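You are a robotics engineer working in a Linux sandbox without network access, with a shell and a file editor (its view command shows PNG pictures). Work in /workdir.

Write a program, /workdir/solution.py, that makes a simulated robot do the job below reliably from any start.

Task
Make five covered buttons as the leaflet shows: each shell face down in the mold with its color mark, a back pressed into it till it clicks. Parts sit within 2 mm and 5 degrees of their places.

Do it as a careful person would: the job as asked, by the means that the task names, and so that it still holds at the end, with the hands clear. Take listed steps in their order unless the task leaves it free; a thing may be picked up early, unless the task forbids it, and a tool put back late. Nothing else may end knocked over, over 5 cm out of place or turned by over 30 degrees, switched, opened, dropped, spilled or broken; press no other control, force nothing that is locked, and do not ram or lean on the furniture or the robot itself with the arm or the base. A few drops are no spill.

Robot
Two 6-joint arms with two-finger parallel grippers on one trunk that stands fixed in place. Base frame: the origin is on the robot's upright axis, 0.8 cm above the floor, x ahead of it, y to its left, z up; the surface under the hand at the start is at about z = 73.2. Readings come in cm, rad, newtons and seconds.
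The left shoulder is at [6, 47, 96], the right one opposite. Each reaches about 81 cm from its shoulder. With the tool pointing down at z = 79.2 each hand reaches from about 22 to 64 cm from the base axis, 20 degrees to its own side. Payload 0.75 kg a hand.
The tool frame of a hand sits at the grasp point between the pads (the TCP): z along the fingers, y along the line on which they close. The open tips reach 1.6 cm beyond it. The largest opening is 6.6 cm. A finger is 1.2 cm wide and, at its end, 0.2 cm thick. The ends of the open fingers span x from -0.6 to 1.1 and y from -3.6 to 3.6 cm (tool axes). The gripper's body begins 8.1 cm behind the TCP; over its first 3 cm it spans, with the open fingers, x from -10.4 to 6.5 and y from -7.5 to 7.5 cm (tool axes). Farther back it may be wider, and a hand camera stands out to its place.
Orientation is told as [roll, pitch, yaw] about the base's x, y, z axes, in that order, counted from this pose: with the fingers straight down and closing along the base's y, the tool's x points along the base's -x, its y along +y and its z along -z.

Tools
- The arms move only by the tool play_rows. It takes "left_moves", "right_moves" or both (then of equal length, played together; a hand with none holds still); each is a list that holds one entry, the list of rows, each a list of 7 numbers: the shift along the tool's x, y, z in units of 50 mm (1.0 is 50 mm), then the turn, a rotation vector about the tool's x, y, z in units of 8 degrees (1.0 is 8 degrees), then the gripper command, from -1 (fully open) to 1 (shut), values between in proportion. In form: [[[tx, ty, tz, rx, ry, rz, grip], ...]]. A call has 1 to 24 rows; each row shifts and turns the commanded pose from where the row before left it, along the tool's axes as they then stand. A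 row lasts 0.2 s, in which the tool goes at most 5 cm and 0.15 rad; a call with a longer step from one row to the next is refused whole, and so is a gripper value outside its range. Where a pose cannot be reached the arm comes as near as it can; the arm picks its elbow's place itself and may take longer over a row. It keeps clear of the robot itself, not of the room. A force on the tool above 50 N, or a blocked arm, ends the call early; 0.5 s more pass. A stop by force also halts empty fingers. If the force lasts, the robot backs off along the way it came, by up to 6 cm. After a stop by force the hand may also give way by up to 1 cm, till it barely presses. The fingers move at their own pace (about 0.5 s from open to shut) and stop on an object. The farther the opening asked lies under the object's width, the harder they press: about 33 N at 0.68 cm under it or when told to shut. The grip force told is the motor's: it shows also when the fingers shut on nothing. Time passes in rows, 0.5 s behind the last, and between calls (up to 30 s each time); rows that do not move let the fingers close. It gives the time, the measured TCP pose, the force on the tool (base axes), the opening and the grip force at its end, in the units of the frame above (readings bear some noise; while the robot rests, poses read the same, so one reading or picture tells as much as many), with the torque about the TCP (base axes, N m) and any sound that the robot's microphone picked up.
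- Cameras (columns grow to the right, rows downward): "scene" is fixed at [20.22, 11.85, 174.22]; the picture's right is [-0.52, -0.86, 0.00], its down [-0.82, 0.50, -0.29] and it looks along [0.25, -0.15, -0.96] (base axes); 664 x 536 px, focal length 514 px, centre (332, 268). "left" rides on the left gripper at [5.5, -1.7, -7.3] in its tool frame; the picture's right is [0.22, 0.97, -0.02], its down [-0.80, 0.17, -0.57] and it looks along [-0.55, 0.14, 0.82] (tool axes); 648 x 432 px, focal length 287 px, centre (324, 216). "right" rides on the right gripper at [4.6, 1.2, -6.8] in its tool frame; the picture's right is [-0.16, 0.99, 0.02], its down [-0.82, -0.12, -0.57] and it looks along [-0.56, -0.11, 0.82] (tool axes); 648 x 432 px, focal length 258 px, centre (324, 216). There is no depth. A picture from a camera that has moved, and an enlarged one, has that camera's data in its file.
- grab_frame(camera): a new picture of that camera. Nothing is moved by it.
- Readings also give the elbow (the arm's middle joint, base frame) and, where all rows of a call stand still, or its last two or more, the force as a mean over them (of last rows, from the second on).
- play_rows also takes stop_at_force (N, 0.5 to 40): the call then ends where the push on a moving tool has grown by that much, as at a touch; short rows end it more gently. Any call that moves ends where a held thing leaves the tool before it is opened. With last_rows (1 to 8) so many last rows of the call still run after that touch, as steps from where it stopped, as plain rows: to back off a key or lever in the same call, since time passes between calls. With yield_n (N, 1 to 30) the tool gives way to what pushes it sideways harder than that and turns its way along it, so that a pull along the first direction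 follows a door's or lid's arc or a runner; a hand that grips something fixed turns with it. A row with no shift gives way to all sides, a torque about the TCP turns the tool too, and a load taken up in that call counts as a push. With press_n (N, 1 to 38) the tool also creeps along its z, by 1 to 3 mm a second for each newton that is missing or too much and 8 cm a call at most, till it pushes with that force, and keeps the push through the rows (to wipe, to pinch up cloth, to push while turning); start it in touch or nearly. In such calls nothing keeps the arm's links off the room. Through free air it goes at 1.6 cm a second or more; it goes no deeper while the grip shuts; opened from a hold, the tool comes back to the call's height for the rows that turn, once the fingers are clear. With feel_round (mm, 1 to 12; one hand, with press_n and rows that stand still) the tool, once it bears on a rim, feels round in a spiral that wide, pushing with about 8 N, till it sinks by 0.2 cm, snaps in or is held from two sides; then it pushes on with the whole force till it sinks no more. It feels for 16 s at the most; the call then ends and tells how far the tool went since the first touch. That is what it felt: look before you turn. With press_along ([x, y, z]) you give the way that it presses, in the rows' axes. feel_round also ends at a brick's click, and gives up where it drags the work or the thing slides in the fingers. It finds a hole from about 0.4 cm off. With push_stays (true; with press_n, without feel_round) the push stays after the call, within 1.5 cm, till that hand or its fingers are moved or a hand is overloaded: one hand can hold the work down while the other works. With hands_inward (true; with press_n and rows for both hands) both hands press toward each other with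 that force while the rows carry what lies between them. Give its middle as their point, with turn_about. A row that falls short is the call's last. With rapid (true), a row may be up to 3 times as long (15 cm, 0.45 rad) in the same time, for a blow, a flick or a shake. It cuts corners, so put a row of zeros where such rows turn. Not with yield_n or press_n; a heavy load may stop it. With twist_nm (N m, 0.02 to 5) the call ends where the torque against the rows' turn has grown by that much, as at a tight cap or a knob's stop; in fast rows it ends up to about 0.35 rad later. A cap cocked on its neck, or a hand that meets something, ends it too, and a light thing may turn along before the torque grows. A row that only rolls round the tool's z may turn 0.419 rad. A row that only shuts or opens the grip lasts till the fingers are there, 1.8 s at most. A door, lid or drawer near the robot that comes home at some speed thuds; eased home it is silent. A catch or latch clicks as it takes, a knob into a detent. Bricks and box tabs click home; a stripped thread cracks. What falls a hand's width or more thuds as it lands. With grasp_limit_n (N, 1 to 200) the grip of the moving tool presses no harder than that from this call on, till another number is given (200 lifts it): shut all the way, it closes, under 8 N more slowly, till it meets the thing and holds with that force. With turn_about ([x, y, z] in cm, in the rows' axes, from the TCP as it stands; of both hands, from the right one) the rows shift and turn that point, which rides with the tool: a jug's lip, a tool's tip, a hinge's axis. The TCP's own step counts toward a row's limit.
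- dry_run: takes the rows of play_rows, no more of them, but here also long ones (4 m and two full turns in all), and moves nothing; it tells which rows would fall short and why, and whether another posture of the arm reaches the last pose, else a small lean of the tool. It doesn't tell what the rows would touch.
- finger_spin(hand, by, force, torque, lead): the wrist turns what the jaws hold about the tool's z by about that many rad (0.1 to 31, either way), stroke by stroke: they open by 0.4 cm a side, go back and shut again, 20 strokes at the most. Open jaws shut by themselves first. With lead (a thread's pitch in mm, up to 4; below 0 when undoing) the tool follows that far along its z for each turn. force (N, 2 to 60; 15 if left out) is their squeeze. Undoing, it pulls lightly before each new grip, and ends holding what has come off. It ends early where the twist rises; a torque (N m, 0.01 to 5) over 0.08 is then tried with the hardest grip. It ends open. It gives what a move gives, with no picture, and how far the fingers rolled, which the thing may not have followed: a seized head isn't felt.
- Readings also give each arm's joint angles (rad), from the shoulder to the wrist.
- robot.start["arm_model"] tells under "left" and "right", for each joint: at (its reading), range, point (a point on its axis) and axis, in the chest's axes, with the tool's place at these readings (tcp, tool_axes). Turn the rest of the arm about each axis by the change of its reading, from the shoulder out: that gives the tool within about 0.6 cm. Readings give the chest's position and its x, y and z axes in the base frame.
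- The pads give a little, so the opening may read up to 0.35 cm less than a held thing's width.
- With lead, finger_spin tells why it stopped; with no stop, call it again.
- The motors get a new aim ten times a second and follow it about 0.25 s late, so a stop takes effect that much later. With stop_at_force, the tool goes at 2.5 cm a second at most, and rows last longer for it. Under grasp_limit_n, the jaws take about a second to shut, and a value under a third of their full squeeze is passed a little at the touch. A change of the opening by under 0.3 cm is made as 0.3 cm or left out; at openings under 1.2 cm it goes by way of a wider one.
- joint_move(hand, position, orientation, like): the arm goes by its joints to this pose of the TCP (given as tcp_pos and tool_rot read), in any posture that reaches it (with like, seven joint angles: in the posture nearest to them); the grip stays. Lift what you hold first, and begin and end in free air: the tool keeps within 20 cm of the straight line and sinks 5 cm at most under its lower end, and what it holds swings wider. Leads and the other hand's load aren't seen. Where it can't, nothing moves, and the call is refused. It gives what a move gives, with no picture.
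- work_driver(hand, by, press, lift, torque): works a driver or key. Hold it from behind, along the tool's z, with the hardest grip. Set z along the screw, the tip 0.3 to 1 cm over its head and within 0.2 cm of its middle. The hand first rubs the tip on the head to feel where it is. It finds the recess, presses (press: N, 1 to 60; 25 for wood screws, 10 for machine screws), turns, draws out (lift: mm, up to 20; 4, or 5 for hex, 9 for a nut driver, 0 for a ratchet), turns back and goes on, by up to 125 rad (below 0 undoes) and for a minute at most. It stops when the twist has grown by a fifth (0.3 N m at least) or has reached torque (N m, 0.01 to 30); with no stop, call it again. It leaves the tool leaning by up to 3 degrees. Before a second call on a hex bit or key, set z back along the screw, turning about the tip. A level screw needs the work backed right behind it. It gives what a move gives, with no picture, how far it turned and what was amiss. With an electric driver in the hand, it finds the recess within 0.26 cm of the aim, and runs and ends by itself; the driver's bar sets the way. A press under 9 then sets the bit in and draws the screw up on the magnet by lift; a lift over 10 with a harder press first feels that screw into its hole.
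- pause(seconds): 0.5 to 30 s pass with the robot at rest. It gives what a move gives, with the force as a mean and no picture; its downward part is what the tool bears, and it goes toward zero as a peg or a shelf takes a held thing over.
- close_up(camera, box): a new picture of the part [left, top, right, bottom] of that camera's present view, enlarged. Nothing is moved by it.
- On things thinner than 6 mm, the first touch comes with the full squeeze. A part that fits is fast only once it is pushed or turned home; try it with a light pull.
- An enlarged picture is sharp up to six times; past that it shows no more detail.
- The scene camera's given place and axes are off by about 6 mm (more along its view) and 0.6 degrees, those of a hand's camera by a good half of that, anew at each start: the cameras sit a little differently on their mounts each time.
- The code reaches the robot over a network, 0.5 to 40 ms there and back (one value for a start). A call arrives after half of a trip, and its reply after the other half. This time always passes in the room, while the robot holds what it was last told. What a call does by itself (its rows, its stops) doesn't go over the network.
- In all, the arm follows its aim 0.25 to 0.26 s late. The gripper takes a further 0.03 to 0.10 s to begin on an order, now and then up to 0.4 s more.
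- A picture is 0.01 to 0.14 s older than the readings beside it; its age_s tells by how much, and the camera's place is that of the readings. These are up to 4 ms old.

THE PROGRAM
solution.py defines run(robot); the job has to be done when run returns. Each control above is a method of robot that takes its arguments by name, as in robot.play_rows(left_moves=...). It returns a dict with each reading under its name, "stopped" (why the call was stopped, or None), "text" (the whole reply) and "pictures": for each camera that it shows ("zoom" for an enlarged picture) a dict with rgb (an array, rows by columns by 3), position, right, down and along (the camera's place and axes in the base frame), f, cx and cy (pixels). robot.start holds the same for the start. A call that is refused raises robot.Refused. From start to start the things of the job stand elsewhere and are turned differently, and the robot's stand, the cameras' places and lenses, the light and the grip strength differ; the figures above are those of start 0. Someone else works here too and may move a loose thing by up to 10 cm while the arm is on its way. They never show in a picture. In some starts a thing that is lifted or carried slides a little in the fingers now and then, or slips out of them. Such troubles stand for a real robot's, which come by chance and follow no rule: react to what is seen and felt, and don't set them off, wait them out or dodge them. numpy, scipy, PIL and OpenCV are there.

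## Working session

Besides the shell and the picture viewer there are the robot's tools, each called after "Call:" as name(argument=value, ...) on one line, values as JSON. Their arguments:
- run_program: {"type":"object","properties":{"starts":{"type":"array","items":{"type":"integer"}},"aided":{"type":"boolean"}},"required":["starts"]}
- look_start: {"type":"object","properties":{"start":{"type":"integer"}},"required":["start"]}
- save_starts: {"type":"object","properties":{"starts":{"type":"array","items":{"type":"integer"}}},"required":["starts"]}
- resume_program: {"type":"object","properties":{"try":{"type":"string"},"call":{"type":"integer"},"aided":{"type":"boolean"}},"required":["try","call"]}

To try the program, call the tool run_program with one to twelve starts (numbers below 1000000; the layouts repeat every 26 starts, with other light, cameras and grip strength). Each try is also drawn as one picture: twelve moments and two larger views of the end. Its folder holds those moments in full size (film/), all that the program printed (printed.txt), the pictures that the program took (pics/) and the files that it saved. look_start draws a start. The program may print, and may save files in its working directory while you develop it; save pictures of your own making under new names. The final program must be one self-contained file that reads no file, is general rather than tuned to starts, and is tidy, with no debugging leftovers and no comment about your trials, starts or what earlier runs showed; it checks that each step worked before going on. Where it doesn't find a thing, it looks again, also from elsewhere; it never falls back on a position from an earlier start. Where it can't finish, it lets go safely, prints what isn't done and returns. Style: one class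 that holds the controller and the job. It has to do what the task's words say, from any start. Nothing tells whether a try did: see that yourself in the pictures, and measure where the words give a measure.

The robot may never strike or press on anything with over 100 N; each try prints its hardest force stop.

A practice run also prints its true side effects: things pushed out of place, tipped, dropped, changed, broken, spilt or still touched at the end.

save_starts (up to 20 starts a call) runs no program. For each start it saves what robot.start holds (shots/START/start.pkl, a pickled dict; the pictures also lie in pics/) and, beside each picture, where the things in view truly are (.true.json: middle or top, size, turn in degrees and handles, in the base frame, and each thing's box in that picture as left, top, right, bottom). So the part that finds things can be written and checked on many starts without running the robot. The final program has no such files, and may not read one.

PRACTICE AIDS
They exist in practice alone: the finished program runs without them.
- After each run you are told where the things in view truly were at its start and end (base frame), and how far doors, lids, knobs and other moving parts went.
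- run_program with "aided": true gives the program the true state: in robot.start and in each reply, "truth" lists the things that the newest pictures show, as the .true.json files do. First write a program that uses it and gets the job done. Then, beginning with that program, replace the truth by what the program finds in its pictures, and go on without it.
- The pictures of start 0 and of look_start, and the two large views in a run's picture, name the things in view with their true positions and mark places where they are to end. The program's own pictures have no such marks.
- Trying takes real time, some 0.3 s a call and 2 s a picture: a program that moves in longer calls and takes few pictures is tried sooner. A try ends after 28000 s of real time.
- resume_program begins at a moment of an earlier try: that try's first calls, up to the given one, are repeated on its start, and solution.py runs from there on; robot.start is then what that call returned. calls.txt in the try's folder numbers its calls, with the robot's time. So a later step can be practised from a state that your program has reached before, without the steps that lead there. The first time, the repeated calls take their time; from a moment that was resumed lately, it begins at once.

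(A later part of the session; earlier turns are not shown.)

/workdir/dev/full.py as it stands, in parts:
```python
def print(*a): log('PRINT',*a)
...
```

```bash
cd /workdir && sed -n 830,1240p solution.py
```

```text
            rings, body, detail = back_rings(r), back_rings(r), shank_shape()
            turns, foot, top = np.arange(10) * np.pi / 10, DISC_HEIGHT, SHANK[2]
        rings, body, detail = (placed(shape, scale=self.scale) for shape in (rings, body, detail))
        return Record(kind=kind, size=size, name=f"{size} {kind}", pose=None, colour=None, turns=turns,
                      overturned=overturned, by_rim=overturned or kind == "shell",
                      rings=rings, body=body, detail=detail, shape=np.vstack([body, detail]),
                      radius=r * self.scale, foot=foot * self.scale, top=top * self.scale)

    def mold_pose(self, mold):
        return self.block @ pose((0, mold.along * self.scale, 0))

    def seat(self, mold, kind):
        """Where a shell or a back ends up."""
        height = SHELL_HEIGHT - MOLD_DEPTH - (kind == "back") * (SHELL_DEPTH - DISC_HEIGHT)
        return raised(self.mold_pose(mold), height * self.scale)

    def mold_shape(self, mold):
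        """The edges of a mold with what it now holds."""
        radius, content = SHELL_RADIUS[mold.size], mold.back or mold.shell
        inside = placed(mold_inside(radius), scale=self.scale)
        if content:
            inside = placed(content.body, inverse(self.mold_pose(mold)) @ self.seat(mold, content.kind))
        return np.vstack([placed(mold_outside(radius), scale=self.scale), inside])

    def block_shape(self, origin=0):
        return np.vstack([placed(self.mold_shape(mold), pose((0, (mold.along - origin) * self.scale, 0)))
                          for mold in self.molds])

    def fit_block(self, views, T, doubt):
        T = pose((*T[:2, 3], MOLD_TOP * self.scale)) @ spin(yaw_of(T))
        reach = doubt * views[-1].f / (views[-1].pose[2, 3] + 3)
        return self.fit(views, self.block_shape(), T, [doubt, doubt, doubt, 1e-4, 1e-4, doubt / 10], reach)

    def spot_block(self, view, scales):
        """The row of rings in a picture that is most like the molds: its pose and scale, or None."""
        top, rings = self.top_view(view), []
        for (size, radius), scale in product(SHELL_RADIUS.items(), scales):
            below = pose((*view.pose[:2, 3], MOLD_TOP * scale))
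            matches = self.matches(top, ring((radius + MOLD_WALL) * scale, 0), below, 0.1)
            rings += [(size, T[:3, 3], score) for T, score in matches[:6] if score > 0.4]
        rows, own = [(None, 1.3)], [[(at, score) for size, at, score in rings if size == m.size] for m in self.molds]
        for (a, mine), (b, others) in combinations(zip(self.molds, own), 2):
            for (first, _), (second, _) in product(mine, others):
                left = (first - second) / (a.along - b.along)
                if min(scales) - 0.04 < norm(left) < max(scales) + 0.04 and left @ self.base[:3, 1] > 0:
                    middle = first - a.along * left
                    score = sum(max([score - norm(at - middle - mold.along * left) ** 2 for at, score in seen] + [0])
                                for mold, seen in zip(self.molds, own))
                    rows.append(((pose(middle) @ spin(np.arctan2(-left[0], left[1])), norm(left)), score))
        return best_of(rows)[0]

    def track_block(self, arm, mold=None):
        """Renews the block's pose from the hand's camera, finest about a mold. Gives the picture, or None."""
        view = self.mask_load(arm, self.look(arm))
        T, share = self.fit_block([view], self.block, 0.25)
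        if share < SURE:
            row = self.spot_block(view, [self.scale])
            T, share = best_of([(T, share), self.fit_block([view], row[0] if row else T, 0.4)])
        if mold and share > 0.5 * SURE:
            close = self.mask_load(arm, self.zoom(arm, view, apply(T, (0, mold.along * self.scale, 0)), 4.5))
            T, share = self.fit_block([view, close], T, 0.08)[0], max(share, self.fit_block([close], T, 0.08)[1])
        if share < 0.7 * SURE:
            return None
        self.block = T
        return view

    def survey(self, arms, near):
        """Takes the cameras from one viewpoint over the table to the next, the nearest to a pose first."""
        nearest = min(arms, key=lambda arm: apart(self.base @ pose(arm.points[1]), near))
        places = [(nearest, pose(near[:3, 3]) @ spin(yaw_of(self.home)))]
        places += [(arm, self.home @ pose((x, arm.side * y, 0)) @ spin(arm.side * np.radians(yaw)))
                   for arm in arms for x, y, yaw in VIEWPOINTS]
        for arm, place in sorted(places, key=lambda entry: apart(entry[1], near)):
            arm.opening = OPEN
            if self.face(arm, place @ pose((-4, 0, 1.5 - place[2, 3])), 26):
                yield arm

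    def face(self, arm, place, distance):
        """Takes the hand's camera to where it shows a place clear of the fingers. False if it cannot."""
        sight = DOWN @ pose(-apply(arm.eye @ pose(turn=(arm.half_view - 0.2, 0, 0)), distance * UP))
        hands = np.array([place @ spin(yaw) @ pose(turn=(0, -pitch, 0)) @ sight
                          for yaw, pitch in product(np.linspace(-1.4, 1.4, 15), np.linspace(-0.2, 0.7, 10))])
        cost = self.strain(arm, hands) + 8 * hands[:, 2, 2] - 4 * hands[:, :3, 1] @ place[:3, 1]
        if cost.min() < np.inf:
            self.travel(arm, hands[cost.argmin()])
        return cost.min() < np.inf

    def find_block(self):
        """Looks for the block and measures it with both cameras, which also makes the arms count the
        mat's cells alike."""
        self.home = self.base @ pose((50, 0, MAT_HEIGHT + MOLD_TOP))
        for arm in self.survey(self.arms, self.home @ pose((0, 3, 0))):
            row = self.spot_block(self.look(arm), [0.93, 1.0, 1.07])
            if row is None:
                continue
            self.block, self.scale = row
            other = self.other(arm)
            theirs, own = self.measure_block(other), self.measure_block(arm)
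            if theirs is None or own is None:
                continue
            if apart(own, self.block) < 1 and abs(theirs[2, 3] / own[2, 3] - 1) < 0.01:
                other.error[6:8] += CELL * np.round(gap(theirs, own)[:2] / CELL)
                self.block, self.home, self.scale = own, own, (theirs[2, 3] + own[2, 3]) / 2 / MOLD_TOP
                return
        raise Mishap("the mold block is not to be found")

    def measure_block(self, arm):
        """Looks at the arm's half of the block, for the things' scale and the marks. Gives its pose, or None."""
        middle = (-1.5, arm.side * MOLDS[0][1] / 2, 0)
        self.face(arm, self.block @ pose(middle), 23)
        view = self.look(arm)
        T = (self.spot_block(view, [self.scale]) or [self.block])[0]
        close, eye = self.zoom(arm, view, apply(T, middle), 7), view.pose[:3, 3]
        for views, doubt in (([view], 0.5), ([view], 0.3), ([view, close], 0.2), ([view, close], 0.1)):
            T, share = best_of(self.fit_block(views, T, doubt) for _ in range(3))
            growth = eye[2] / (eye[2] - T[2, 3] + MOLD_TOP * self.scale)
            T, self.scale = pose((growth - 1) * (T[:3, 3] - eye)) @ T, self.scale * growth
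        for mold in self.molds:
            if mold.along * arm.side >= 0:
                mold.mark = self.colour(view, apply(T, ring(0.3, 0)[:, 0] + (MARK + (0, mold.along, 0)) * self.scale))
        return T if share > 0.8 * SURE else None

    def refind_block(self):
        """Looks for the block with a free hand after it has been moved."""
        for arm in self.survey([arm for arm in self.arms if not arm.load], self.block):
            if self.track_block(arm):
                return
        raise Mishap("the mold block is not to be found")

    @staticmethod
    def shades(view, points):
        """The logarithms of the red, green and blue at these points."""
        pixels = project(view, points)[None].astype(np.float32)
        return np.log(cv2.remap(view.rgb, pixels, None, cv2.INTER_LINEAR, borderMode=cv2.BORDER_REPLICATE)[0] + 10.0)

    def colour(self, view, points):
        """The colour at these points, as a vector whose direction is the hue and whose length is the saturation."""
        shade = np.median(self.shades(view, points), axis=0)
        return shade - shade.mean()

    def suits(self, part, mold, kind):
        """Whether a part belongs in a mold by its size and, for a shell, by the colour of the mark."""
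        if part.kind != kind or part.size != mold.size:
            return False
        alike = [other for other in self.molds if other.size == mold.size]
        return kind == "back" or mold is max(alike, key=lambda other: unit(other.mark) @ part.colour)

    def missing(self, kind):
        """The sizes of the shells or backs that are still needed and whose place is not known."""
        needed = Counter(mold.size for mold in self.molds if not getattr(mold, kind))
        return list(needed - Counter(part.size for part in self.loose if part.kind == kind))

    def blobs(self, view):
        """A top view that is bright where something small stands out from plain ground."""
        top = self.top_view(view, 350, 0.2)
        odd = np.abs(np.log((top.rgb + 15.0) / (cv2.medianBlur(top.rgb, 45) + 15.0))).max(axis=2)
        solid = np.minimum(cv2.blur(odd, (2, 2)) / 0.2, 1) * top.seen
        for operation, width in ((cv2.MORPH_CLOSE, 5), (cv2.MORPH_OPEN, 7)):
            solid = cv2.morphologyEx(solid, operation, cv2.getStructuringElement(cv2.MORPH_ELLIPSE, (width, width)))
        around = cv2.GaussianBlur(solid, (0, 0), 20) / (cv2.GaussianBlur(top.seen, (0, 0), 20) + 0.01)
        return cv2.resize(cv2.GaussianBlur(solid, (0, 0), 3) - around + 0.1, None, fx=2, fy=2)

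    def guesses(self, view, kind):
        """Where a picture may show missing shells or backs, the likeliest first."""
        top, blobs, found = self.top_view(view), self.blobs(view), []
        below = pose((*view.pose[:2, 3], 2.3 if kind == "shell" else 1.0))
        ways = [(False, lean) for lean in LEANS if lean[1, 2] < 1e-6 and not 0 < tilt_of(lean) < 0.4]
        for size, (overturned, lean) in product(self.missing(kind), ways + [(True, LEANS[0])] * self.disturbed):
            part = self.make_part(kind, size, overturned)
            for T, score in self.matches(top, part.rings, below @ lean, 0.1):
                cell = tuple(project(top, T[:3, 3])[::-1].astype(int))
                on_block = self.disturbed and self.over_block(along_sight(view, T, MOLD_TOP))
                weight = 0.55 * top.seen[cell] if on_block else blobs[cell]
                if overturned:
                    weight = (weight + 0.4 * (kind == "shell")) * top.seen[cell] * self.has_plain_face(view, part, T)
                score = (score - 0.1) * weight
                where_lost = self.last_seen is not None and apart(T, self.last_seen) < 6
                if score > 0.18 - 0.06 * where_lost:
                    found.append((pose(T[:3, 3]), score + 0.12 * where_lost))
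        return [T for T, _ in sorted(found, key=lambda guess: -guess[1])]

    def scan(self, arm, kind):
        """Adds the missing shells or backs that the hand's camera shows to the loose parts."""
        view, tried = self.look(arm), []
        for T in self.guesses(view, kind):
            if len(tried) > 7 or not self.missing(kind):
                break
            known = [(part.pose, part.radius) for part in self.loose] + [(place, 1.8) for place in tried]
            known += [(self.mold_pose(mold), 2) for mold in self.molds if getattr(mold, kind) or not self.disturbed]
            if all(apart(along_sight(view, T, place[2, 3]), place) > radius for place, radius in known):
                tried.append(T)
                self.identify(self.zoom(arm, view, T[:3, 3], 3.2), kind, T)

    def over_block(self, T):
        return np.all(np.abs(apply(inverse(self.block), T[:3, 3]) / self.scale - BLOCK_MIDDLE)[:2] < BLOCK_HALF)

    def identify(self, view, kind, T):
        """Adds the missing part that shows about pose T, if there is one, to the loose parts."""
        ways = [(False, LEANS[:1], SURE + 0.12), (False, LEANS, SURE)]
        if self.disturbed and kind == "shell":
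            ways.append((True, LEANS[:1], SURE))
        if self.over_block(along_sight(view, T, MOLD_TOP)):
            T = along_sight(view, T, 3.3 if kind == "shell" else 2.8)
        elif self.disturbed and kind == "back":     # on the block, an empty mold would pass for an overturned back
            ways.append((True, LEANS, SURE + 0.1))
        for overturned, leans, needed in ways:
            fits = []
            for size in self.missing(kind):
                part = self.make_part(kind, size, overturned)
                part.pose, share = self.recognise(view, part, T, 1.5, 1.0, leans, part.turns)
                fits.append((part, share))
            part, share = best_of(fits)
            if share > needed:
                part.colour = self.colour(view, apply(part.pose, ring(part.radius - 0.2, -0.05)[:, 0]))
                false = self.is_drawing(view, part) or overturned and not self.has_plain_face(view, part, part.pose)
                if not false and all(apart(other.pose, part.pose) > 1.5 for other in self.loose):
                    self.loose.append(part)
                return

    def has_plain_face(self, view, part, T):
        """Whether a supposed overturned part at pose T shows plain cloth of a wanted colour, or bare metal."""
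        face = apply(T, np.vstack([ring(share * part.radius, 0)[:, 0] for share in (0.2, 0.4, 0.7)]))
        mottle, colour = self.shades(view, face).std(axis=0).max(), self.colour(view, face)
        if part.kind == "back":
            return mottle < 0.06 and norm(colour) < 0.16
        wanted = [mold.mark for mold in self.molds if mold.size == part.size and not mold.shell]
        return mottle < 0.25 and any(unit(m) @ colour > max(0.85 * norm(colour), 0.45 * norm(m)) for m in wanted)

    def is_drawing(self, view, part):
        """Whether a supposed part is a picture on the leaflet: behind the block, amid thin dark lines."""
        light = cv2.GaussianBlur(view.rgb.mean(axis=2), (0, 0), 1) + 15
        ink = cv2.morphologyEx(light, cv2.MORPH_CLOSE, np.ones((7, 7))) > 1.3 * light
        radii = norm(np.dstack(np.indices(ink.shape)[::-1]) - project(view, part.pose[:3, 3]))
        radii *= norm(part.pose[:3, 3] - view.pose[:3, 3]) / (view.f * part.radius)
        return (inverse(self.home) @ part.pose)[0, 3] > 12 and ink[(radii > 1.2) & (radii < 3)].mean() > 0.007

    def sight(self, arm, part, within):
        """The true pose of a part that is expected at its pose, or None."""
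        T = part.pose
        view = self.zoom(arm, self.look(arm), T[:3, 3], part.radius + 0.4 + within / 2)
        found, share = self.recognise(view, part, T, within, within / 3, LEANS[:1], part.turns)
        if share < SURE + 0.15:
            leaning = self.recognise(view, part, pose(T[:3, 3]), within, within / 3, LEANS, part.turns)
            found, share = leaning if leaning[1] > share + 0.05 else (found, share)
        expected = norm(gap(found, T)[:3]) < 0.3 and found[:3, 2] @ T[:3, 2] > 0.997
        return self.turned_alike(part, found) if share > SURE - 0.12 * expected else None

    def stays(self, arm, shape, T):
        """False if a new picture tells that a shape is no longer at pose T."""
        found, share = self.fit([self.mask_load(arm, self.look(arm))], shape, T, [0.1] * 3 + [0.005] * 3, 2)
        return not 0 < share < 0.6 * SURE and apart(found, T) < 0.2

    @staticmethod
    def turned_alike(part, found):
        """Of the poses in which a part looks as found, the one that is turned most like its last pose."""
        turn = yaw_of(inverse(found) @ part.pose)
        return found @ spin(turn if part.by_rim else np.pi * round(turn / np.pi))

    # ------------------------------------------------------------------ planning

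    def grasps(self, part):
        """Ways to hold a part: the hand's pose in the part's frame before and after the fingers have shut
        on it, the width held, and a cost. A back turns to suit fingers that come askew."""
        found = []
        for pitch, shallow in product(np.radians(np.arange(-90, 91, 5)), (0, 1)):
            lean, dip = leaning(pitch), 0.5 * abs(np.sin(pitch))
            if part.overturned:     # the farther the hand can then swing the other way, the better
                cost = 60 * max(1.3 - abs(pitch - 0.1), 0) + 60 * shallow
            elif -0.65 < pitch < 0.9:
                cost = ((pitch - 0.1) / 0.5) ** 2 + 3 * shallow + 20 * max(pitch - 0.62, 0) * part.by_rim
            else:
                continue
            if part.by_rim:
                held = pose((0.55 * np.sin(pitch), 0, dip - 0.5 * self.scale + 0.2 * shallow)) @ lean
                found += [(turn @ held, turn @ held, 2 * part.radius, cost) for turn in SPINS]
                continue
            by_sides = product((0, 2), (-0.5, -0.25, 0, 0.25, 0.5), (-0.25, 0, 0.25))
            for quarter, skew, roll in [(1, 0, 0), (3, 0, 0), *by_sides]:
                tips = spin(quarter * np.pi / 2) @ pose((0.3 * np.sin(pitch), 0, 0.25 + 0.8 * dip + 0.25 * shallow))
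                found.append((tips @ spin(skew) @ pose(turn=(roll, 0, 0)) @ lean, tips @ lean,
                              SHANK[1 - quarter % 2] * self.scale,
                              cost + 1 + 12 * abs(skew) + 30 * abs(roll) + END_GRIP * (quarter % 2)))
        return [np.array(column) for column in zip(*found)]

    def strain(self, arm, hands, margin=0.04):
        """How awkward each hand pose is for the arm; infinite where it is out of reach."""
        q, room = self.postures(arm, hands)
        above = self.postures(arm, raised(hands, 5))[1]
        front = (inverse(self.base) @ hands)[..., 0, :]
        trunk = (front[..., :3] @ HAND_POINTS.T - TRUNK_FRONT).min(axis=-1) + front[..., 3]
        cost = (np.maximum(0.3 - room, 0) / 0.15) ** 2 + (np.maximum(4 - trunk, 0) / 1.3) ** 2
        cost += (q[..., 3] / 1.5) ** 2 + (q[..., 5] / 3) ** 2
        cost += sum(BALKED * np.exp(-(norm(q - posture) / 0.4) ** 2) for posture in arm.balked)
        return np.where((room > margin) & (above > margin - 0.04) & (trunk > 30 * margin - 1.7), cost, np.inf)

    def obstacles(self, but=None):
        """Upright boxes with round corners, as pose of the top's middle, half sides and corner radius."""
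        found = [(self.block @ pose(BLOCK_MIDDLE * self.scale), BLOCK_HALF * self.scale, 0)]
        parts = [(part, part.pose) for part in self.loose if part is not but]
        for mold in self.molds:
            found.append((self.mold_pose(mold), 0, (SHELL_RADIUS[mold.size] + MOLD_WALL) * self.scale))
            parts += [(part, self.seat(mold, part.kind)) for part in (mold.shell, mold.back) if part]
        for part, T in parts:
            found += [(raised(pose(T[:3, 3]), part.radius * np.sin(tilt_of(T))), 0, part.radius),
                      (pose(apply(T, UP * part.top)), 0, 0.7)]
        return found

    def crowding(self, arm, hands, widths, but):
        """A cost for each hand pose that comes near the things or the table; infinite where it touches them."""
        fingers = [finger_corners(side, 0, length)[1, 1] for side in (-1, 1) for length in (0, 1, 2, 3.5)]
        points = np.vstack(fingers + [GRIPPER_BODY, arm.eye[:3, 3] + (1.5, 0, 0.5)])
        spread = np.outer(np.sign(points[:, 1]) * (points[:, 2] > -5), (0, 0.5, 0))
        margin = np.where(points[:, 2] > -5, 0, 1.3)
        points = points + spread * (widths + 0.8)[:, None, None]
        points = points @ hands[:, :3, :3].transpose(0, 2, 1) + hands[:, None, :3, 3]
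        clear = points[..., 2]
        for T, half, radius in self.obstacles(but):
            clear = np.minimum(clear, np.maximum(beside(points, T, half, radius) - 0.1, points[..., 2] - T[2, 3]))
        least, clear = (clear - margin / 5).min(axis=1), (clear - margin).min(axis=1)
        return np.where(least > 0, (np.maximum(0.4 - clear, 0) / 0.25) ** 2 + CRAMPED * (clear < 0), np.inf)

    def costs(self, arm, hands, widths, but=None, margin=0.04):
        """Strain and crowding together, for any array of hand poses."""
        cost = self.strain(arm, hands, margin)
        fair = np.isfinite(cost)
        cost[fair] += self.crowding(arm, hands[fair], np.broadcast_to(widths, cost.shape)[fair], but)
        return cost

    def plan(self, part, T, goal):
        """The best arm and grasp to take a part from pose T to one of a goal's poses."""
        best = Record(cost=np.inf, rest=None)
        before, after, widths, cost = self.grasps(part)
        holds = np.unique(after, axis=0, return_inverse=True)[1].ravel()
        for arm in self.arms:
            take = cost + self.costs(arm, T @ before, widths, part)
            ranked = np.argsort(take)
            few = ranked[np.sort(np.unique(holds[ranked], return_index=True)[1])[:400]]   # the best way to each hold
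            releases = raised(goal.poses, 0.2)[:, None] @ after[few]
            total = take[few] + goal.costs[:, None] + self.costs(arm, releases, widths[few], part, goal.margin)
            choice = few[total.min(axis=0).argmin()]
            if total.min() < best.cost:
                best = Record(cost=total.min(), arm=arm, before=before[choice], after=after[choice],
                              width=widths[choice], rest=None)
        return best

    def seat_goal(self, mold, kind):
        """A part's poses in its seat. A shank is to run along the block, as on the leaflet, if at all possible."""
        askew = np.abs(SPINS[:, 0, 0]) * (kind == "back")
        costs = ASKEW * (askew > 0.01) * (self.mishaps < 5) + 5 * askew
        reserve = 0.04 if kind == "shell" else 0.08 if self.mishaps else 0.055      # the joints need room to press
        return Record(poses=self.seat(mold, kind) @ SPINS, costs=costs, margin=reserve)

    def rest_goal(self, part, mold, spot):
        """A part's poses at a spot on the mat, with the cost of going on from there to its seat."""
        poses, onward = raised(spot, part.foot) @ SPINS[::2], self.seat_goal(mold, part.kind)
        costs = [self.plan(part, T, onward).cost for T in poses[:1 if part.kind == "shell" else len(poses) // 2]]
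        return Record(poses=poses, costs=np.resize(np.minimum(costs, 3 * ASKEW), len(poses)), margin=0.04)

    def spots(self, part):
        """Free spots on the mat between the boards, those first that both arms reach best."""
        found, obstacles, grid = [], self.obstacles(part), product(range(31, 58, 2), range(-12, 13, 3))
        for x, y in sorted(grid, key=lambda at: np.hypot(at[0], 50 + abs(at[1]))):
            spot = pose(apply(self.base, (x, y, MAT_HEIGHT)))
            ahead, aside, _ = apply(inverse(self.home), spot[:3, 3])
            clear = all(beside(spot[:3, 3], *obstacle) > part.radius + 3 for obstacle in obstacles)
            if clear and (ahead < -13 or abs(aside) < 10) and all(apart(spot, T) > 5 for T in found + self.bad_spots):
                found.append(spot)
        return found[:4]

    def route(self, part, mold):
        """A plan for a part's next move: to its seat, or to a spot from which the other hand or grasp gets there."""
        in_place = Record(poses=part.pose[None], costs=np.zeros(1), margin=0.04)
        best = self.plan(part, part.pose, in_place if part.overturned else self.seat_goal(mold, part.kind))
        for spot in self.spots(part):
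            if not part.overturned and best.cost > (ASKEW if best.rest else 2 * DETOUR):
                rest = self.rest_goal(part, mold, spot)
                plan = self.plan(part, part.pose, rest)
                plan.cost, plan.rest = plan.cost + DETOUR, rest
                best = min(best, plan, key=lambda way: way.cost)
        if best.cost == np.inf:
            self.lose(part)
            raise Mishap(f"a {part.name} seems to lie out of reach")
        return best

    def release_pose(self, arm, goal):
        """The best hand pose that brings the held part to a goal."""
        load = arm.load
        twist = spin(yaw_of(load.held @ inverse(load.planned)))
        upright = pose(load.held[:3, 3], turn_of(twist @ load.planned))
        grasps = np.array([spin(turn) @ held for held in (load.held, upright) for turn in (0, -0.035, 0.035)])
        hands = goal.poses[:, None] @ grasps
        cost = self.costs(arm, raised(hands, 0.45), load.width, load.part, goal.margin - 0.03) + goal.costs[:, None]
        cost += [2 * norm(gap(grasp, load.held)[3:] / 0.035) ** 2 for grasp in grasps]
        if not cost.min() < load.worst:
            raise Mishap(f"a {load.part.name} cannot be put down as it is held")
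        return hands.reshape(-1, 4, 4)[cost.argmin()]

    def lookout(self, arm, hand, part):
        """A pose above this hand pose from which the camera has the whole part in view."""
        back = unit((hand @ arm.eye)[:3, 1] * (-1, -1, 0))
        above = raised(hand, 3.2 + 3 * abs(hand[2, 1]))
        for _ in range(14):
            _, down, along = apply(inverse(above @ arm.eye), part.pose[:3, 3] + (part.radius + 0.8) * back)
            if np.arctan2(-down, along) < arm.half_view or self.strain(arm, pose(back / 2) @ above, 0) == np.inf:
                break
            above = pose(back / 2) @ above
        while self.crowding(arm, raised(above, -1.2)[None], np.array([OPEN]), part)[0] > CRAMPED:
            above = raised(above, 0.5)
        return above

    # ------------------------------------------------------------------ handling
```

```bash
cd /workdir && sed -n 1240,1600p solution.py
```

```text
    # ------------------------------------------------------------------ handling

    def station(self, arm, x, y, z, yaw=0, pitch=0):
        """A hand pose on the arm's own side of the table."""
        place = self.base @ pose((x, arm.side * y, MAT_HEIGHT + z))
        return place @ spin(arm.side * np.radians(yaw)) @ leaning(np.radians(pitch))

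    def park(self, arm):
        if not arm.parked:
            self.cross(arm, self.station(arm, *PARK, CLEAR_HEIGHT + 1 if arm.load else 14, -45))
            arm.parked = True

    def cross(self, arm, hand, near=1.5):
        """Takes the hand to a pose; unless that is near, up clear of the things, across and down."""
        now = self.hand(arm)
        if apart(now, hand) > near or norm(gap(now, hand)[3:]) > 0.3:
            for height in (CLEAR_HEIGHT, CLEAR_HEIGHT + 3):
                begin, end = (raised(T, max(0, height - T[2, 3])) for T in (now, hand))
                if self.level_way(arm, begin, end) is not None:
                    break
            if begin[2, 3] > now[2, 3] + 0.4:
                self.move(arm, begin, rest=0)
            if end[2, 3] > hand[2, 3]:
                self.move(arm, end, rest=0)
        self.move(arm, hand)

    def travel(self, arm, hand):
        """Gets the other arm out of the way and takes the hand to a pose."""
        self.park(self.other(arm))
        arm.parked = False
        self.cross(arm, hand)

    def calibrate_hand(self, arm):
        """Learns an arm's errors from a few looks at the mat, which have to agree, and where its fingertips are."""
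        for needed in (4, 4, 3):
            views = []
            for where in CALIBRATION_STATIONS:
                self.travel(arm, self.station(arm, *where))
                views.append(self.look(arm))
                if sum(view.registered for view in views) >= needed:
                    close = self.zoom(arm, views[-1], self.hand(arm)[:3, 3], 4)
                    if self.calibrate_fingers(arm, views + [close]) > SURE:
                        return
            arm.error, arm.doubt = np.zeros(15), ARM_DOUBT
        raise Mishap(f"the {arm.name} camera does not show the mat and its fingers")

    def unlist(self, part):
        self.loose = [other for other in self.loose if other is not part]

    def lose(self, part):
        """Marks a part as one to be looked for."""
        self.unlist(part)
        self.disturbed, self.last_seen = True, part.pose

    def watch(self, arm, hand, part):
        """Renews the pose of a part, from above a hand pose or else face on."""
        arm.opening, found = OPEN, None
        if not part.overturned:
            self.travel(arm, self.lookout(arm, hand, part))
            found = self.sight(arm, part, 1.5)
        for lean in np.outer((1, 0.5), np.cross(UP, part.pose[:3, 2])):
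            if found is None and self.face(arm, pose(part.pose[:3, 3], lean) @ spin(self.random.uniform(-1, 1)), 18):
                found = self.sight(arm, part, 3)
        if found is None:
            self.lose(part)
            raise Mishap(f"a {part.name} is not where it was")
        part.pose = found if tilt_of(found) > 0.06 else pose(found[:3, 3]) @ spin(yaw_of(found))

    def take(self, part, mold):
        """Picks up a part that is meant for a mold. Gives the plan by which it is held."""
        plan = self.route(part, mold)
        for count in range(6):
            arm, expected = plan.arm, part.pose
            self.watch(arm, part.pose @ plan.before, part)
            change, hand = gap(expected, part.pose), part.pose @ plan.before
            if norm(change[:3]) > 1 or norm(change[3:]) > 0.25 or self.strain(arm, hand, 0.02) == np.inf:
                plan = self.route(part, mold)
                continue
            self.hover(arm, hand, plan.width)
            if self.stays(arm, part.body, part.pose) or count > 1:
                break
        else:
            raise Mishap(f"a {part.name} does not show clearly")
        if self.reach_down(arm, hand):
            offset = apply(inverse(hand), self.hand(arm)[:3, 3]) * (1, 0, 1)
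            self.grip(arm, 0, 3)
            if abs(self.width(arm) + 0.1 - plan.width) < 0.22:
                arm.load = Record(part=part, planned=plan.after, held=plan.after @ pose(offset), width=plan.width,
                                  worst=np.inf if plan.rest else plan.cost + ASKEW / 2)
                return plan
        arm.balked.append(arm.aim)
        self.let_go(arm, max(plan.width, self.width(arm) - 0.5))
        raise Mishap(f"the fingers missed a {part.name}")

    def hover(self, arm, hand, width):
        """Takes the fingers to just above a hand pose, opened for something of this width."""
        arm.opening = min(width + 1.2, OPEN)
        self.cross(arm, drawn_back(hand, 1.3), 3.5)

    def reach_down(self, arm, hand):
        return self.settle(arm, drawn_back(hand, 1.0), 0.12, 0.25) and self.settle(arm, hand, 0.1, 0.08)

    def check_load(self, arm):
        """Notes where the held part now is, and makes sure that it is still there."""
        part = arm.load.part
        part.pose = self.hand(arm) @ inverse(arm.load.held)
        if self.width(arm) < 0.2:
            arm.load, arm.opening = None, OPEN
            self.lose(part)
            raise Mishap(f"a {part.name} slipped out of the fingers")

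    def measure_load(self, arm, wide):
        """Renews how the part sits in the fingers, between which it may have slid or swung. False if unclear."""
        self.check_load(arm)
        load, part, fits = arm.load, arm.load.part, []
        view = self.zoom(arm, wide, part.pose[:3, 3], part.radius + 0.85)
        whole = Record(**{**vars(part), "body": part.shape, "detail": part.shape})
        turns = part.turns if part.kind == "shell" else [0]
        swings = [pose(turn=0.2 * k * load.held[:3, 1]) for k in sorted(range(-4, 5), key=abs)]
        for within, leans, odds in ((0.2, swings[:1], 0.1), (0.9, swings[:1], 0.01), (0.9, swings, 0)):
            found, share = self.recognise(view, whole, part.pose, within, within / 3, leans, turns)
            fits.append((found, share + odds))
        found, share = best_of(fits)
        if share > SURE:
            load.held = inverse(self.turned_alike(part, found)) @ self.hand(arm)
        return share > SURE

    def let_go(self, arm, width):
        """Takes the arm's weight off the fingers, opens them and draws them up."""
        aim = arm.aim.copy()
        aim[1] += min(0, arm.sag + 0.6 * LAG_FALLING[1] - self.lead(arm))
        self.glide(arm, aim, 1.5, rest=0)
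        self.grip(arm, width + 1.2)
        arm.load, hand = None, self.hand(arm)
        self.move(arm, drawn_back(hand, 1.6 + 3 * abs(hand[2, 1])), rest=0)
        arm.opening = OPEN

    def set_down(self, arm, goal):
        """Puts the held part on the mat."""
        part = arm.load.part
        self.travel(arm, raised(self.release_pose(arm, goal), 2.5))
        self.measure_load(arm, self.look(arm))
        hand = self.release_pose(arm, goal)
        self.travel(arm, raised(hand, 0.6))
        self.settle(arm, raised(hand, 0.08), 0.5, 0.08, 4)
        self.check_load(arm)
        self.let_go(arm, arm.load.width)
        self.watch(arm, hand, part)
        if tilt_of(part.pose) > 0.15:
            self.bad_spots.append(part.pose)

    def drop_off(self, arm):
        """Lets go of the held part just above the mat, as nearly right side up as the hand can turn it."""
        load, part = arm.load, arm.load.part
        self.check_load(arm)
        if part.overturned:
            self.travel(arm, self.station(arm, 28, 15, CLEAR_HEIGHT, -45))
        else:
            self.measure_load(arm, self.look(arm))
        hull = apply(inverse(load.held), np.vstack([ring(part.radius, z)[:, 0] for z in (0, -part.foot)]))
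        leans = [leaning(pitch) for pitch in np.radians(np.arange(-60, 66, 3))]
        leans = [raised(lean, max(0.1 - apply(lean, hull)[:, 2].min(), 0.7)) for lean in leans]
        hands = [spot @ turn @ lean for spot, turn, lean in product(self.spots(part), SPINS, leans)]
        hands = np.reshape(hands, (-1, 4, 4))
        upright = (hands @ inverse(load.held))[:, 2, 2] * (-1 if part.overturned else 1)
        cost = self.costs(arm, hands, load.width, part) - 100 * upright
        if not np.isfinite(cost).any():
            raise Mishap(f"there is no room to put a {part.name} down")
        hand = hands[cost.argmin()]
        self.travel(arm, raised(hand, 1.2))
        self.look(arm)
        self.settle(arm, hand, 0.5, 0.1, 4)
        self.check_load(arm)
        self.let_go(arm, load.width)
        self.lose(part)

    def bring_over(self, arm, mold):
        """Carries the held part to just over its seat. Gives the hand pose at which it is seated."""
        part = arm.load.part
        for count in range(5):
            expected = self.release_pose(arm, self.seat_goal(mold, part.kind))
            part.pose = self.seat(mold, part.kind)
            self.travel(arm, self.lookout(arm, expected, part))
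            self.check_load(arm)
            view = self.track_block(arm, mold)
            if view is None:
                self.refind_block()
                continue
            if not self.measure_load(arm, view) and self.mishaps < 3:
                raise Mishap(f"a {part.name} does not show clearly in the fingers")
            hand = self.release_pose(arm, self.seat_goal(mold, part.kind))
            if apart(hand, expected) < 1.2 and norm(gap(hand, expected)[3:]) < 0.3:
                self.move(arm, raised(hand, 1.2))
                if self.stays(arm, self.block_shape(mold.along), self.mold_pose(mold)) or count > 2:
                    return hand
        raise Mishap("the mold does not show clearly")

    def seat_shell(self, arm, mold):
        """Lowers the held shell into the mold, as far as the fingers can follow. Gives the hand's pose."""
        hand = self.bring_over(arm, mold)
        self.settle(arm, raised(hand, 0.9), 0.08, 0.15)
        tips = np.abs(self.hand(arm)[2, :2]) @ (0.55, arm.load.width / 2)
        release = max(0.15, MOLD_TOP * self.scale + 0.2 + tips - hand[2, 3])
        self.settle(arm, raised(hand, release), 0.08, 0.07, 6)
        self.check_load(arm)
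        return hand

    def press_back(self, arm, mold):
        """Presses the held back into the mold's shell until it clicks. Gives the hand's pose."""
        self.clicked = False
        for _ in range(3):
            hand = self.bring_over(arm, mold)
            self.settle(arm, raised(hand, 0.6), 0.05, 0.15)
            self.settle(arm, raised(hand, 0.22), 0.1, 0.07, 3)
            self.check_load(arm)
            eased = arm.aim
            push = -self.true_forward(arm, self.joints(arm))[1][2] / STIFFNESS
            self.play(arm, [eased + 3 * push, eased + 5 * push])
            miss = gap(hand, self.hand(arm))
            if self.clicked or miss[2] < (0.45 if norm(miss[:2]) < 0.12 else 0.22):
                aims = eased + np.outer(range(8, 66, 4), push)
                for aim in aims[self.room(arm, aims) > 0]:
                    heard = self.clicked
                    stopped = not self.play(arm, [aim])
                    if stopped or heard or self.pressure(arm) > HARDEST_PRESS or apart(hand, self.hand(arm)) > 0.45:
                        break
            self.glide(arm, eased, 1.0)
            if self.clicked:
                return hand
        arm.balked.append(arm.aim)
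        raise Mishap("the back does not click")

    def straighten(self, arm, hand, part, width):
        """Shuts the fingers once more on a pressed back, which turns its shank into line with them."""
        self.hover(arm, hand, width)
        if self.stays(arm, part.body, part.pose) and self.reach_down(arm, hand):
            self.grip(arm, 0, 3)
        self.let_go(arm, width)
        self.watch(arm, hand, part)

    def install(self, arm, mold):
        """Puts the held part in its seat, lets go, and checks that it sits there."""
        load, part = arm.load, arm.load.part
        if part.kind == "shell":
            hand = self.seat_shell(arm, mold)
        else:
            hand, mold.back = self.press_back(arm, mold), part
            self.unlist(part)
        meant = part.pose = hand @ inverse(load.held)
        self.let_go(arm, load.width)
        self.watch(arm, hand, part)
        miss = gap(meant, part.pose)
        if mold.back and 0.06 < abs(miss[5]) < 0.5:
            self.straighten(arm, pose((*miss[:2], 0.1)) @ hand, part, load.width)
        if not self.is_seated(part, mold):
            self.track_block(arm)
        if not self.is_seated(part, mold):
            raise Mishap(f"a {part.name} does not sit right")
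        setattr(mold, part.kind, part)
        mold.done = part.kind == "back"
        self.unlist(part)

    def is_seated(self, part, mold):
        miss = gap(self.seat(mold, part.kind), part.pose)
        return norm(miss[:2]) < 0.25 and abs(miss[2]) < 0.25 and tilt_of(part.pose) < 0.07

    # ------------------------------------------------------------------ the job

    def fetchable(self, mold, kind):
        """The loose part for a mold. Those of its kind whose place is not known are looked for first."""
        def suitable():
            return [part for part in self.loose if self.suits(part, mold, kind)]

        if self.last_seen is not None or not suitable():
            tray = self.home @ pose((TRAY[0], TRAY[1] * (1 if kind == "shell" else -1), 0))
            for count, arm in enumerate(self.survey(self.arms, tray if self.last_seen is None else self.last_seen)):
                self.scan(arm, kind)
                if not self.missing(kind) or suitable() and count >= (2 if self.last_seen is None else 7):
                    break
            self.last_seen = None
        if not suitable():
            self.disturbed = True
            raise Mishap(f"a {mold.size} {kind} is not to be found")
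        return min(suitable(), key=lambda part: apart(part.pose, self.block))

    def complete(self, mold, kind):
        """Brings the shell or the back into a mold, by as many moves as it takes."""
        part, self.mishaps, began = None, 0, self.reading["t"]
        while not getattr(mold, kind):
            if self.mishaps > 15 or self.reading["t"] > began + PATIENCE:
                raise Mishap(f"a {mold.size} {kind} does not get to its seat")
            try:
                for arm in self.arms:
                    if arm.load:
                        self.drop_off(arm)
                if not any(other is part for other in self.loose):
                    part = self.fetchable(mold, kind)
                plan = self.take(part, mold)
                if part.overturned:
                    self.drop_off(plan.arm)
                elif plan.rest:
                    self.set_down(plan.arm, plan.rest)
                else:
                    self.install(plan.arm, mold)
            except (Mishap, self.robot.Refused) as mishap:
                self.mishaps += 1
                print("Trying again:", mishap)

    def work(self):
        """Gets its bearings, then makes the buttons."""
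        self.base = self.find_mat()
        self.arms = [self.make_arm("left"), self.make_arm("right")]
        for arm in self.arms:
            self.look(arm)
        for arm in self.arms[::-1]:
            self.calibrate_hand(arm)
        self.find_block()
        self.centre_base()
        steps = list(product(SHELL_RADIUS, ("shell", "back")))      # the leaflet's order, from small to large
        for size, kind in 2 * steps:                                # a second round for what is left
            for mold in self.molds:
                if mold.size == size and (kind == "shell" or mold.shell):
                    self.attempt(self.complete, mold, kind)

    def attempt(self, step, *arguments):
        try:
            step(*arguments)
        except (Mishap, self.robot.Refused) as mishap:
            print("Giving up:", mishap)

    def finish(self):
        """Puts down what is still held, takes the hands clear and tells what is not done."""
        for arm in self.arms:
            if arm.load:
                self.attempt(self.drop_off, arm)
        for arm in self.arms:
            self.attempt(self.park, arm)
        for mold in self.molds:
            if not mold.back:
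                print(f"Not done: a {mold.size} button lacks its {'back' if mold.shell else 'shell and its back'}.")
            elif not mold.done:
                print(f"Not done: a {mold.size} button has clicked, but was not seen to sit in its mold.")
        if all(mold.done for mold in self.molds):
            print("All five buttons are made.")


def run(robot):
    maker = ButtonMaker(robot)
    try:
        maker.attempt(maker.work)
    finally:
        maker.finish()
```

View /workdir/runs/049_start249/film.png

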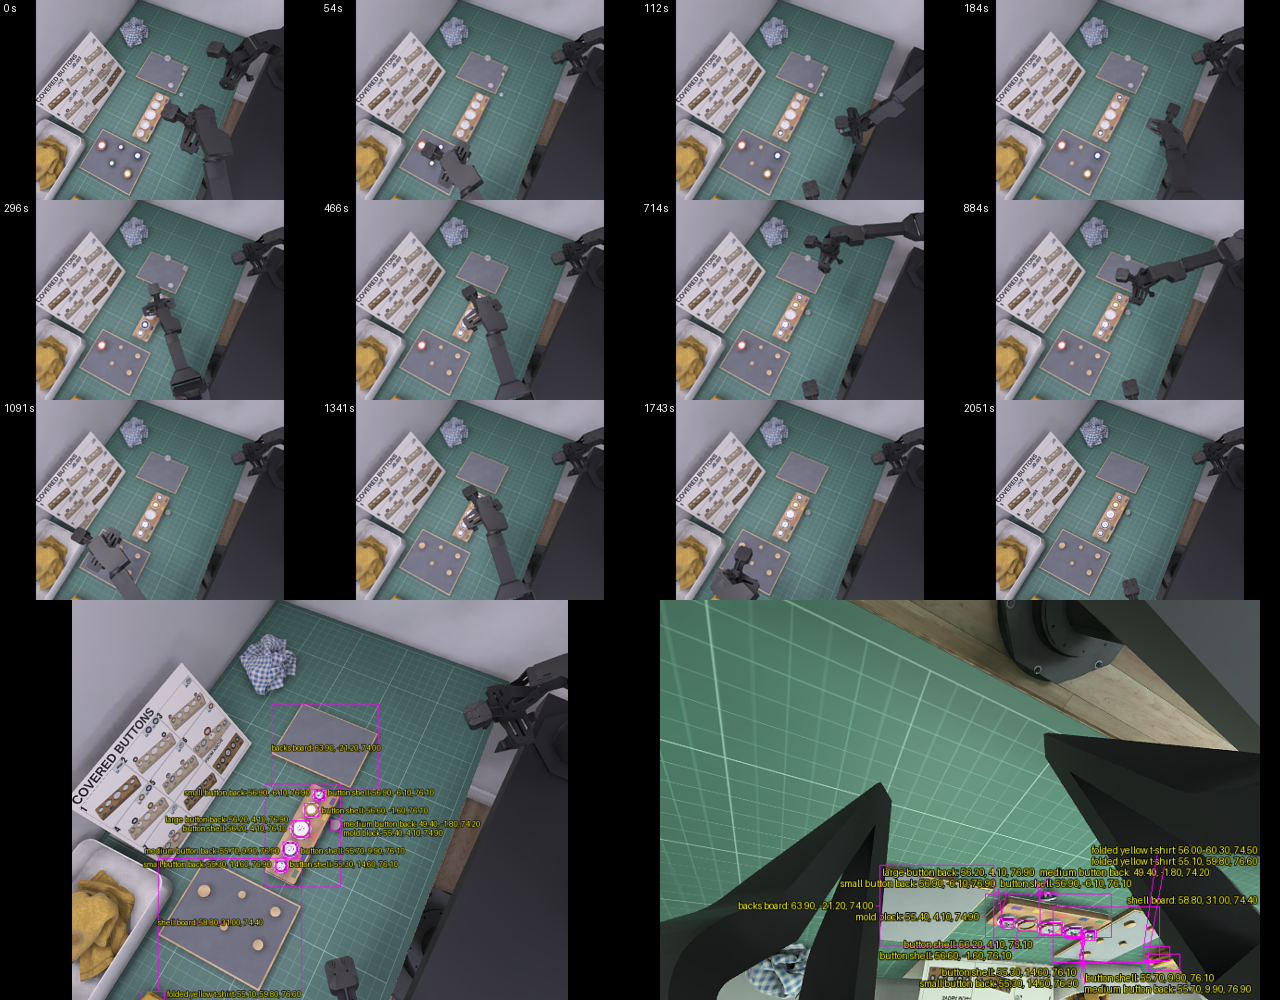

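```bash
cd /workdir && cat dev/rng.py && cat dev/t_224.py && cat dev/build.sh && ls runs/049_start249/pics | sed -n 1,6p && awk '$2>640 && $2<900' runs/049_start249/calls.txt | tr '\n' ';' | head -c 6000
```

```text
import glob,os,sys
from PIL import Image, ImageDraw
d,a,b=sys.argv[1],int(sys.argv[2]),int(sys.argv[3]); w=int(sys.argv[4]) if len(sys.argv)>4 else 240; h=w*2//3; c=1440//w
fs=sorted(glob.glob(d+'/pics/*.png'),key=lambda f:int(os.path.basename(f).split('_')[0]))
fs=[f for f in fs if a<=int(os.path.basename(f).split('_')[0])<=b]
W=Image.new('RGB',(c*w,(len(fs)+c-1)//c*h))
for i,f in enumerate(fs):
    im=Image.open(f).convert('RGB').resize((w,h),Image.LANCZOS); ImageDraw.Draw(im).text((3,3),os.path.basename(f),fill='yellow'); W.paste(im,(i%c*w,i//c*h))
W.save('/tmp/m.png')
from lib import *
D=pickle.load(open('/workdir/runs/042_start224/views.pkl','rb'))
class O(Off):
    def joints(b,arm,tool=None):
        q=b.angles(arm,tool)+arm.zero-b.angles(arm,arm.tool); return b.solve(b.forward,arm,tool,q)[0]
    def width(b,arm): return 6.6
b=O(1.05); b.base=D['base']; b.arms=D['arms']
b.block=b.home=pose(apply(b.base,(53.6,-.6,74))*(1,1,0)+(0,0,2.9*1.05))@spin(yaw_of(b.base)+np.radians(-3))
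b.molds=[Record(size=s,along=a,mark=None,shell=None,back=None) for s,a in MOLDS]
b.disturbed=True; b.last_seen=None; b.missing=lambda k:['small']
true=pose(apply(b.base,(55.2,20.2,74))*(1,1,0)+(0,0,1.9))
fs=sorted(glob.glob('/workdir/runs/041_start224/pics/*_left.png'),key=lambda f:int(os.path.basename(f).split('_')[0]))
fs=[f for f in fs if 64<int(os.path.basename(f).split('_')[0])<260]
def view_of(f):
    j=json.load(open(f[:-3]+'json')); j['rgb']=np.array(Image.open(f).convert('RGB')); v=b.as_view(j); b.calibrate(b.arms[0],v); b.mask_fingers(b.arms[0],v); return v
v0=view_of('/workdir/runs/041_start224/pics/039_left.png')
for m in b.molds: m.mark=b.colour(v0,apply(b.block,ring(.3,0)[:,0]+(MARK+(0,m.along,0))*b.scale))
if __name__=='__main__':
  ims=[]
  for f in fs:
    v=view_of(f); top=b.top_view(v); bl=b.blobs(v); c=project(top,true[:3,3]).astype(int)
    if not (0<c).all() or not (c<700).all() or not top.seen[c[1],c[0]]: continue
    G=b.guesses(v,'shell'); r=[i for i,T in enumerate(G) if apart(along_sight(v,T,1.9),true)<1.5]
    below=pose((*v.pose[:2,3],2.3)); sc=[[round(s,2) for T,s in b.matches(top,b.make_part('shell','small',o).rings,below,.1) if apart(along_sight(v,T,1.9),true)<1.5] for o in (False,True)]
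    p=b.make_part('shell','small',True); face=apply(true,np.vstack([ring(k*p.radius,0)[:,0] for k in (.2,.4,.7)])); sh=b.shades(v,face); print('   mottle %.2f tint %.2f hue %.2f'%(sh.std(axis=0).max(),np.ptp(sh.mean(axis=0)),b.molds[0].mark@b.colour(v,face)),b.molds[0].mark,b.colour(v,face))
    print(f[-12:],v.registered,len(G),r,'blob %.2f'%bl[c[1],c[0]],sc)
    ims+=[top.rgb,cv2.cvtColor(np.clip(bl*255,0,255).astype(np.uint8),cv2.COLOR_GRAY2RGB)]
  mont(ims[:6],'/tmp/m.png',3,460)
cd /workdir; cat src/*.py dev/tail.py $1 > solution.py; python3 -m py_compile solution.py
000_left.json
000_left.png
000_right.json
000_right.png
000_scene.json
000_scene.png
483 641.9 s close_up;484 644.6 s close_up;485 650.9 s play_rows;486 650.9 s grab_frame;487 652.3 s close_up;488 655.9 s close_up;489 659.2 s close_up;490 662.7 s close_up;491 666.1 s close_up;492 667.0 s close_up;493 671.6 s play_rows;494 671.6 s grab_frame;495 672.8 s close_up;496 676.8 s close_up;497 679.1 s close_up;498 681.7 s close_up;499 687.2 s play_rows;500 687.2 s grab_frame;501 688.4 s close_up;502 692.3 s close_up;503 695.6 s close_up;504 698.9 s close_up;505 705.2 s play_rows;506 707.8 s play_rows;507 707.8 s grab_frame;508 709.0 s close_up;509 712.1 s close_up;510 714.1 s play_rows;511 714.1 s grab_frame;512 715.3 s close_up;513 718.5 s close_up;514 722.7 s play_rows;515 722.7 s grab_frame;516 723.9 s close_up;517 731.5 s play_rows;518 731.5 s grab_frame;519 732.7 s close_up;520 737.7 s play_rows;521 737.8 s grab_frame;522 741.1 s play_rows;523 741.1 s grab_frame;524 742.3 s close_up;525 745.5 s close_up;526 748.6 s play_rows;527 748.7 s grab_frame;528 749.9 s close_up;529 753.1 s close_up;530 757.0 s close_up;531 758.3 s close_up;532 762.4 s play_rows;533 762.4 s grab_frame;534 766.0 s play_rows;535 766.0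 s grab_frame;536 767.2 s close_up;537 770.4 s close_up;538 771.2 s close_up;539 773.1 s close_up;540 773.9 s close_up;541 774.7 s close_up;542 777.9 s close_up;543 780.3 s close_up;544 787.3 s play_rows;545 790.1 s play_rows;546 790.1 s grab_frame;547 791.3 s close_up;548 795.3 s close_up;549 798.6 s close_up;550 802.2 s close_up;551 805.1 s close_up;552 808.4 s close_up;553 809.7 s close_up;554 811.5 s close_up;555 816.6 s play_rows;556 816.7 s grab_frame;557 817.9 s close_up;558 821.5 s close_up;559 825.2 s close_up;560 828.4 s close_up;561 831.5 s close_up;562 835.1 s close_up;563 837.3 s close_up;564 838.1 s close_up;565 841.8 s play_rows;566 841.8 s grab_frame;567 843.0 s close_up;568 846.2 s close_up;569 849.5 s close_up;570 852.5 s close_up;571 855.1 s close_up;572 857.3 s close_up;573 863.6 s play_rows;574 863.6 s grab_frame;575 863.7 s close_up;576 868.5 s play_rows;577 868.5 s grab_frame;578 868.5 s close_up;579 874.3 s play_rows;580 874.3 s grab_frame;581 874.4 s close_up;582 880.9 s play_rows;583 883.8 s play_rows;584 883.8 s grab_frame;585 885.0 s close_up;586 888.1 s close_up;587 891.2 s close_up;588 894.5 s close_up;589 896.0 s close_up;590 899.2 s close_up;
```

```bash
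cd /workdir && python3 - <<'E'
import re
n=0
for l in open('runs/049_start249/calls.txt'):
    p=l.split()
    if len(p)>=4 and p[3] in('grab_frame','close_up'):
        n+=1
        if p[0] in ('440','450','460','470','486','566','574','577','580','584') : print(p,n)
E
awk '$2>540 && $2<645' runs/049_start249/calls.txt | tr '\n' ';'; ls runs/049_start249/pics | grep png | sort -n | tail -2
```

```text
['440', '531.3', 's', 'close_up'] 166
['450', '555.4', 's', 'close_up'] 174
['460', '581.7', 's', 'close_up'] 182
['470', '608.5', 's', 'close_up'] 188
['486', '650.9', 's', 'grab_frame'] 199
['566', '841.8', 's', 'grab_frame'] 263
['574', '863.6', 's', 'grab_frame'] 270
['577', '868.5', 's', 'grab_frame'] 272
['580', '874.3', 's', 'grab_frame'] 274
['584', '883.8', 's', 'grab_frame'] 276
444 541.2 s play_rows;445 541.2 s grab_frame;446 545.8 s play_rows;447 545.8 s grab_frame;448 547.2 s close_up;449 551.2 s close_up;450 555.4 s close_up;451 560.0 s play_rows;452 561.9 s play_rows;453 561.9 s grab_frame;454 563.3 s close_up;455 567.1 s close_up;456 571.0 s close_up;457 573.6 s close_up;458 576.1 s close_up;459 580.7 s close_up;460 581.7 s close_up;461 584.4 s play_rows;462 588.8 s play_rows;463 588.8 s grab_frame;464 594.4 s play_rows;465 596.9 s play_rows;466 596.9 s grab_frame;467 598.3 s close_up;468 601.9 s close_up;469 605.1 s close_up;470 608.5 s close_up;471 612.0 s close_up;472 613.6 s close_up;473 616.5 s close_up;474 618.0 s close_up;475 622.6 s play_rows;476 625.7 s play_rows;477 625.7 s grab_frame;478 630.1 s play_rows;479 632.8 s play_rows;480 632.8 s grab_frame;481 634.1 s close_up;482 638.0 s close_up;483 641.9 s close_up;484 644.6 s close_up;1194_zoom.png
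1195_zoom.png
```

```bash
cd /workdir && ls runs/049_start249/pics | grep png | sort -n | awk -F_ '$1>430 && $1<680' | tr '\n' ' '
```

```text
431_zoom.png 433_right.png 434_zoom.png 435_zoom.png 437_zoom.png 438_zoom.png 439_zoom.png 440_zoom.png 442_right.png 443_zoom.png 444_zoom.png 445_zoom.png 446_zoom.png 447_zoom.png 449_zoom.png 450_zoom.png 451_zoom.png 454_left.png 455_zoom.png 456_zoom.png 457_zoom.png 459_zoom.png 460_zoom.png 461_zoom.png 462_zoom.png 463_zoom.png 465_left.png 466_zoom.png 467_zoom.png 469_zoom.png 470_zoom.png 471_zoom.png 472_zoom.png 473_zoom.png 474_zoom.png 478_right.png 479_zoom.png 480_zoom.png 481_zoom.png 483_right.png 484_zoom.png 485_zoom.png 486_zoom.png 487_zoom.png 489_right.png 491_right.png 492_zoom.png 494_zoom.png 495_zoom.png 498_left.png 499_zoom.png 500_zoom.png 501_zoom.png 502_zoom.png 503_zoom.png 505_zoom.png 506_zoom.png 509_right.png 512_left.png 513_zoom.png 514_zoom.png 515_zoom.png 516_zoom.png 518_zoom.png 519_zoom.png 520_zoom.png 521_zoom.png 524_right.png 527_left.png 528_zoom.png 529_zoom.png 530_zoom.png 532_zoom.png 534_left.png 535_zoom.png 536_zoom.png 537_zoom.png 538_zoom.png 539_zoom.png 540_zoom.png 542_left.png 543_zoom.png 544_zoom.png 546_zoom.png 547_zoom.png 549_left.png 550_zoom.png 551_zoom.png 552_zoom.png 553_zoom.png 556_right.png 557_zoom.png 558_zoom.png 561_right.png 562_zoom.png 563_zoom.png 565_right.png 566_zoom.png 568_right.png 569_zoom.png 571_right.png 573_right.png 574_zoom.png 575_zoom.png 577_right.png 578_zoom.png 579_zoom.png 581_zoom.png 582_zoom.png 584_right.png 586_right.png 587_zoom.png 588_zoom.png 589_zoom.png 590_zoom.png 591_zoom.png 592_zoom.png 593_zoom.png 594_zoom.png 597_left.png 598_zoom.png 599_zoom.png 601_zoom.png 602_zoom.png 603_zoom.png 604_zoom.png 605_zoom.png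 606_zoom.png 608_left.png 609_zoom.png 610_zoom.png 611_zoom.png 612_zoom.png 613_zoom.png 614_zoom.png 615_zoom.png 617_zoom.png 619_left.png 620_zoom.png 621_zoom.png 622_zoom.png 623_zoom.png 624_zoom.png 625_zoom.png 627_left.png 628_zoom.png 630_left.png 631_zoom.png 633_left.png 634_zoom.png 638_right.png 639_zoom.png 640_zoom.png 641_zoom.png 642_zoom.png 643_zoom.png 644_zoom.png 645_zoom.png 646_zoom.png 648_right.png 649_zoom.png 650_zoom.png 651_zoom.png 652_zoom.png 653_zoom.png 655_right.png 656_zoom.png 657_zoom.png 658_zoom.png 659_zoom.png 660_zoom.png 661_zoom.png 663_zoom.png 666_left.png 667_zoom.png 668_zoom.png 669_zoom.png 670_zoom.png 671_zoom.png 672_zoom.png 673_zoom.png 674_zoom.png 676_left.png 677_zoom.png 678_zoom.png 679_zoom.png 
```

```bash
cd /workdir && python3 dev/rng.py runs/049_start249 619 634 360 && cp /tmp/m.png /tmp/m1.png && python3 dev/rng.py runs/049_start249 420 463 240
```

```text
(no output)
```

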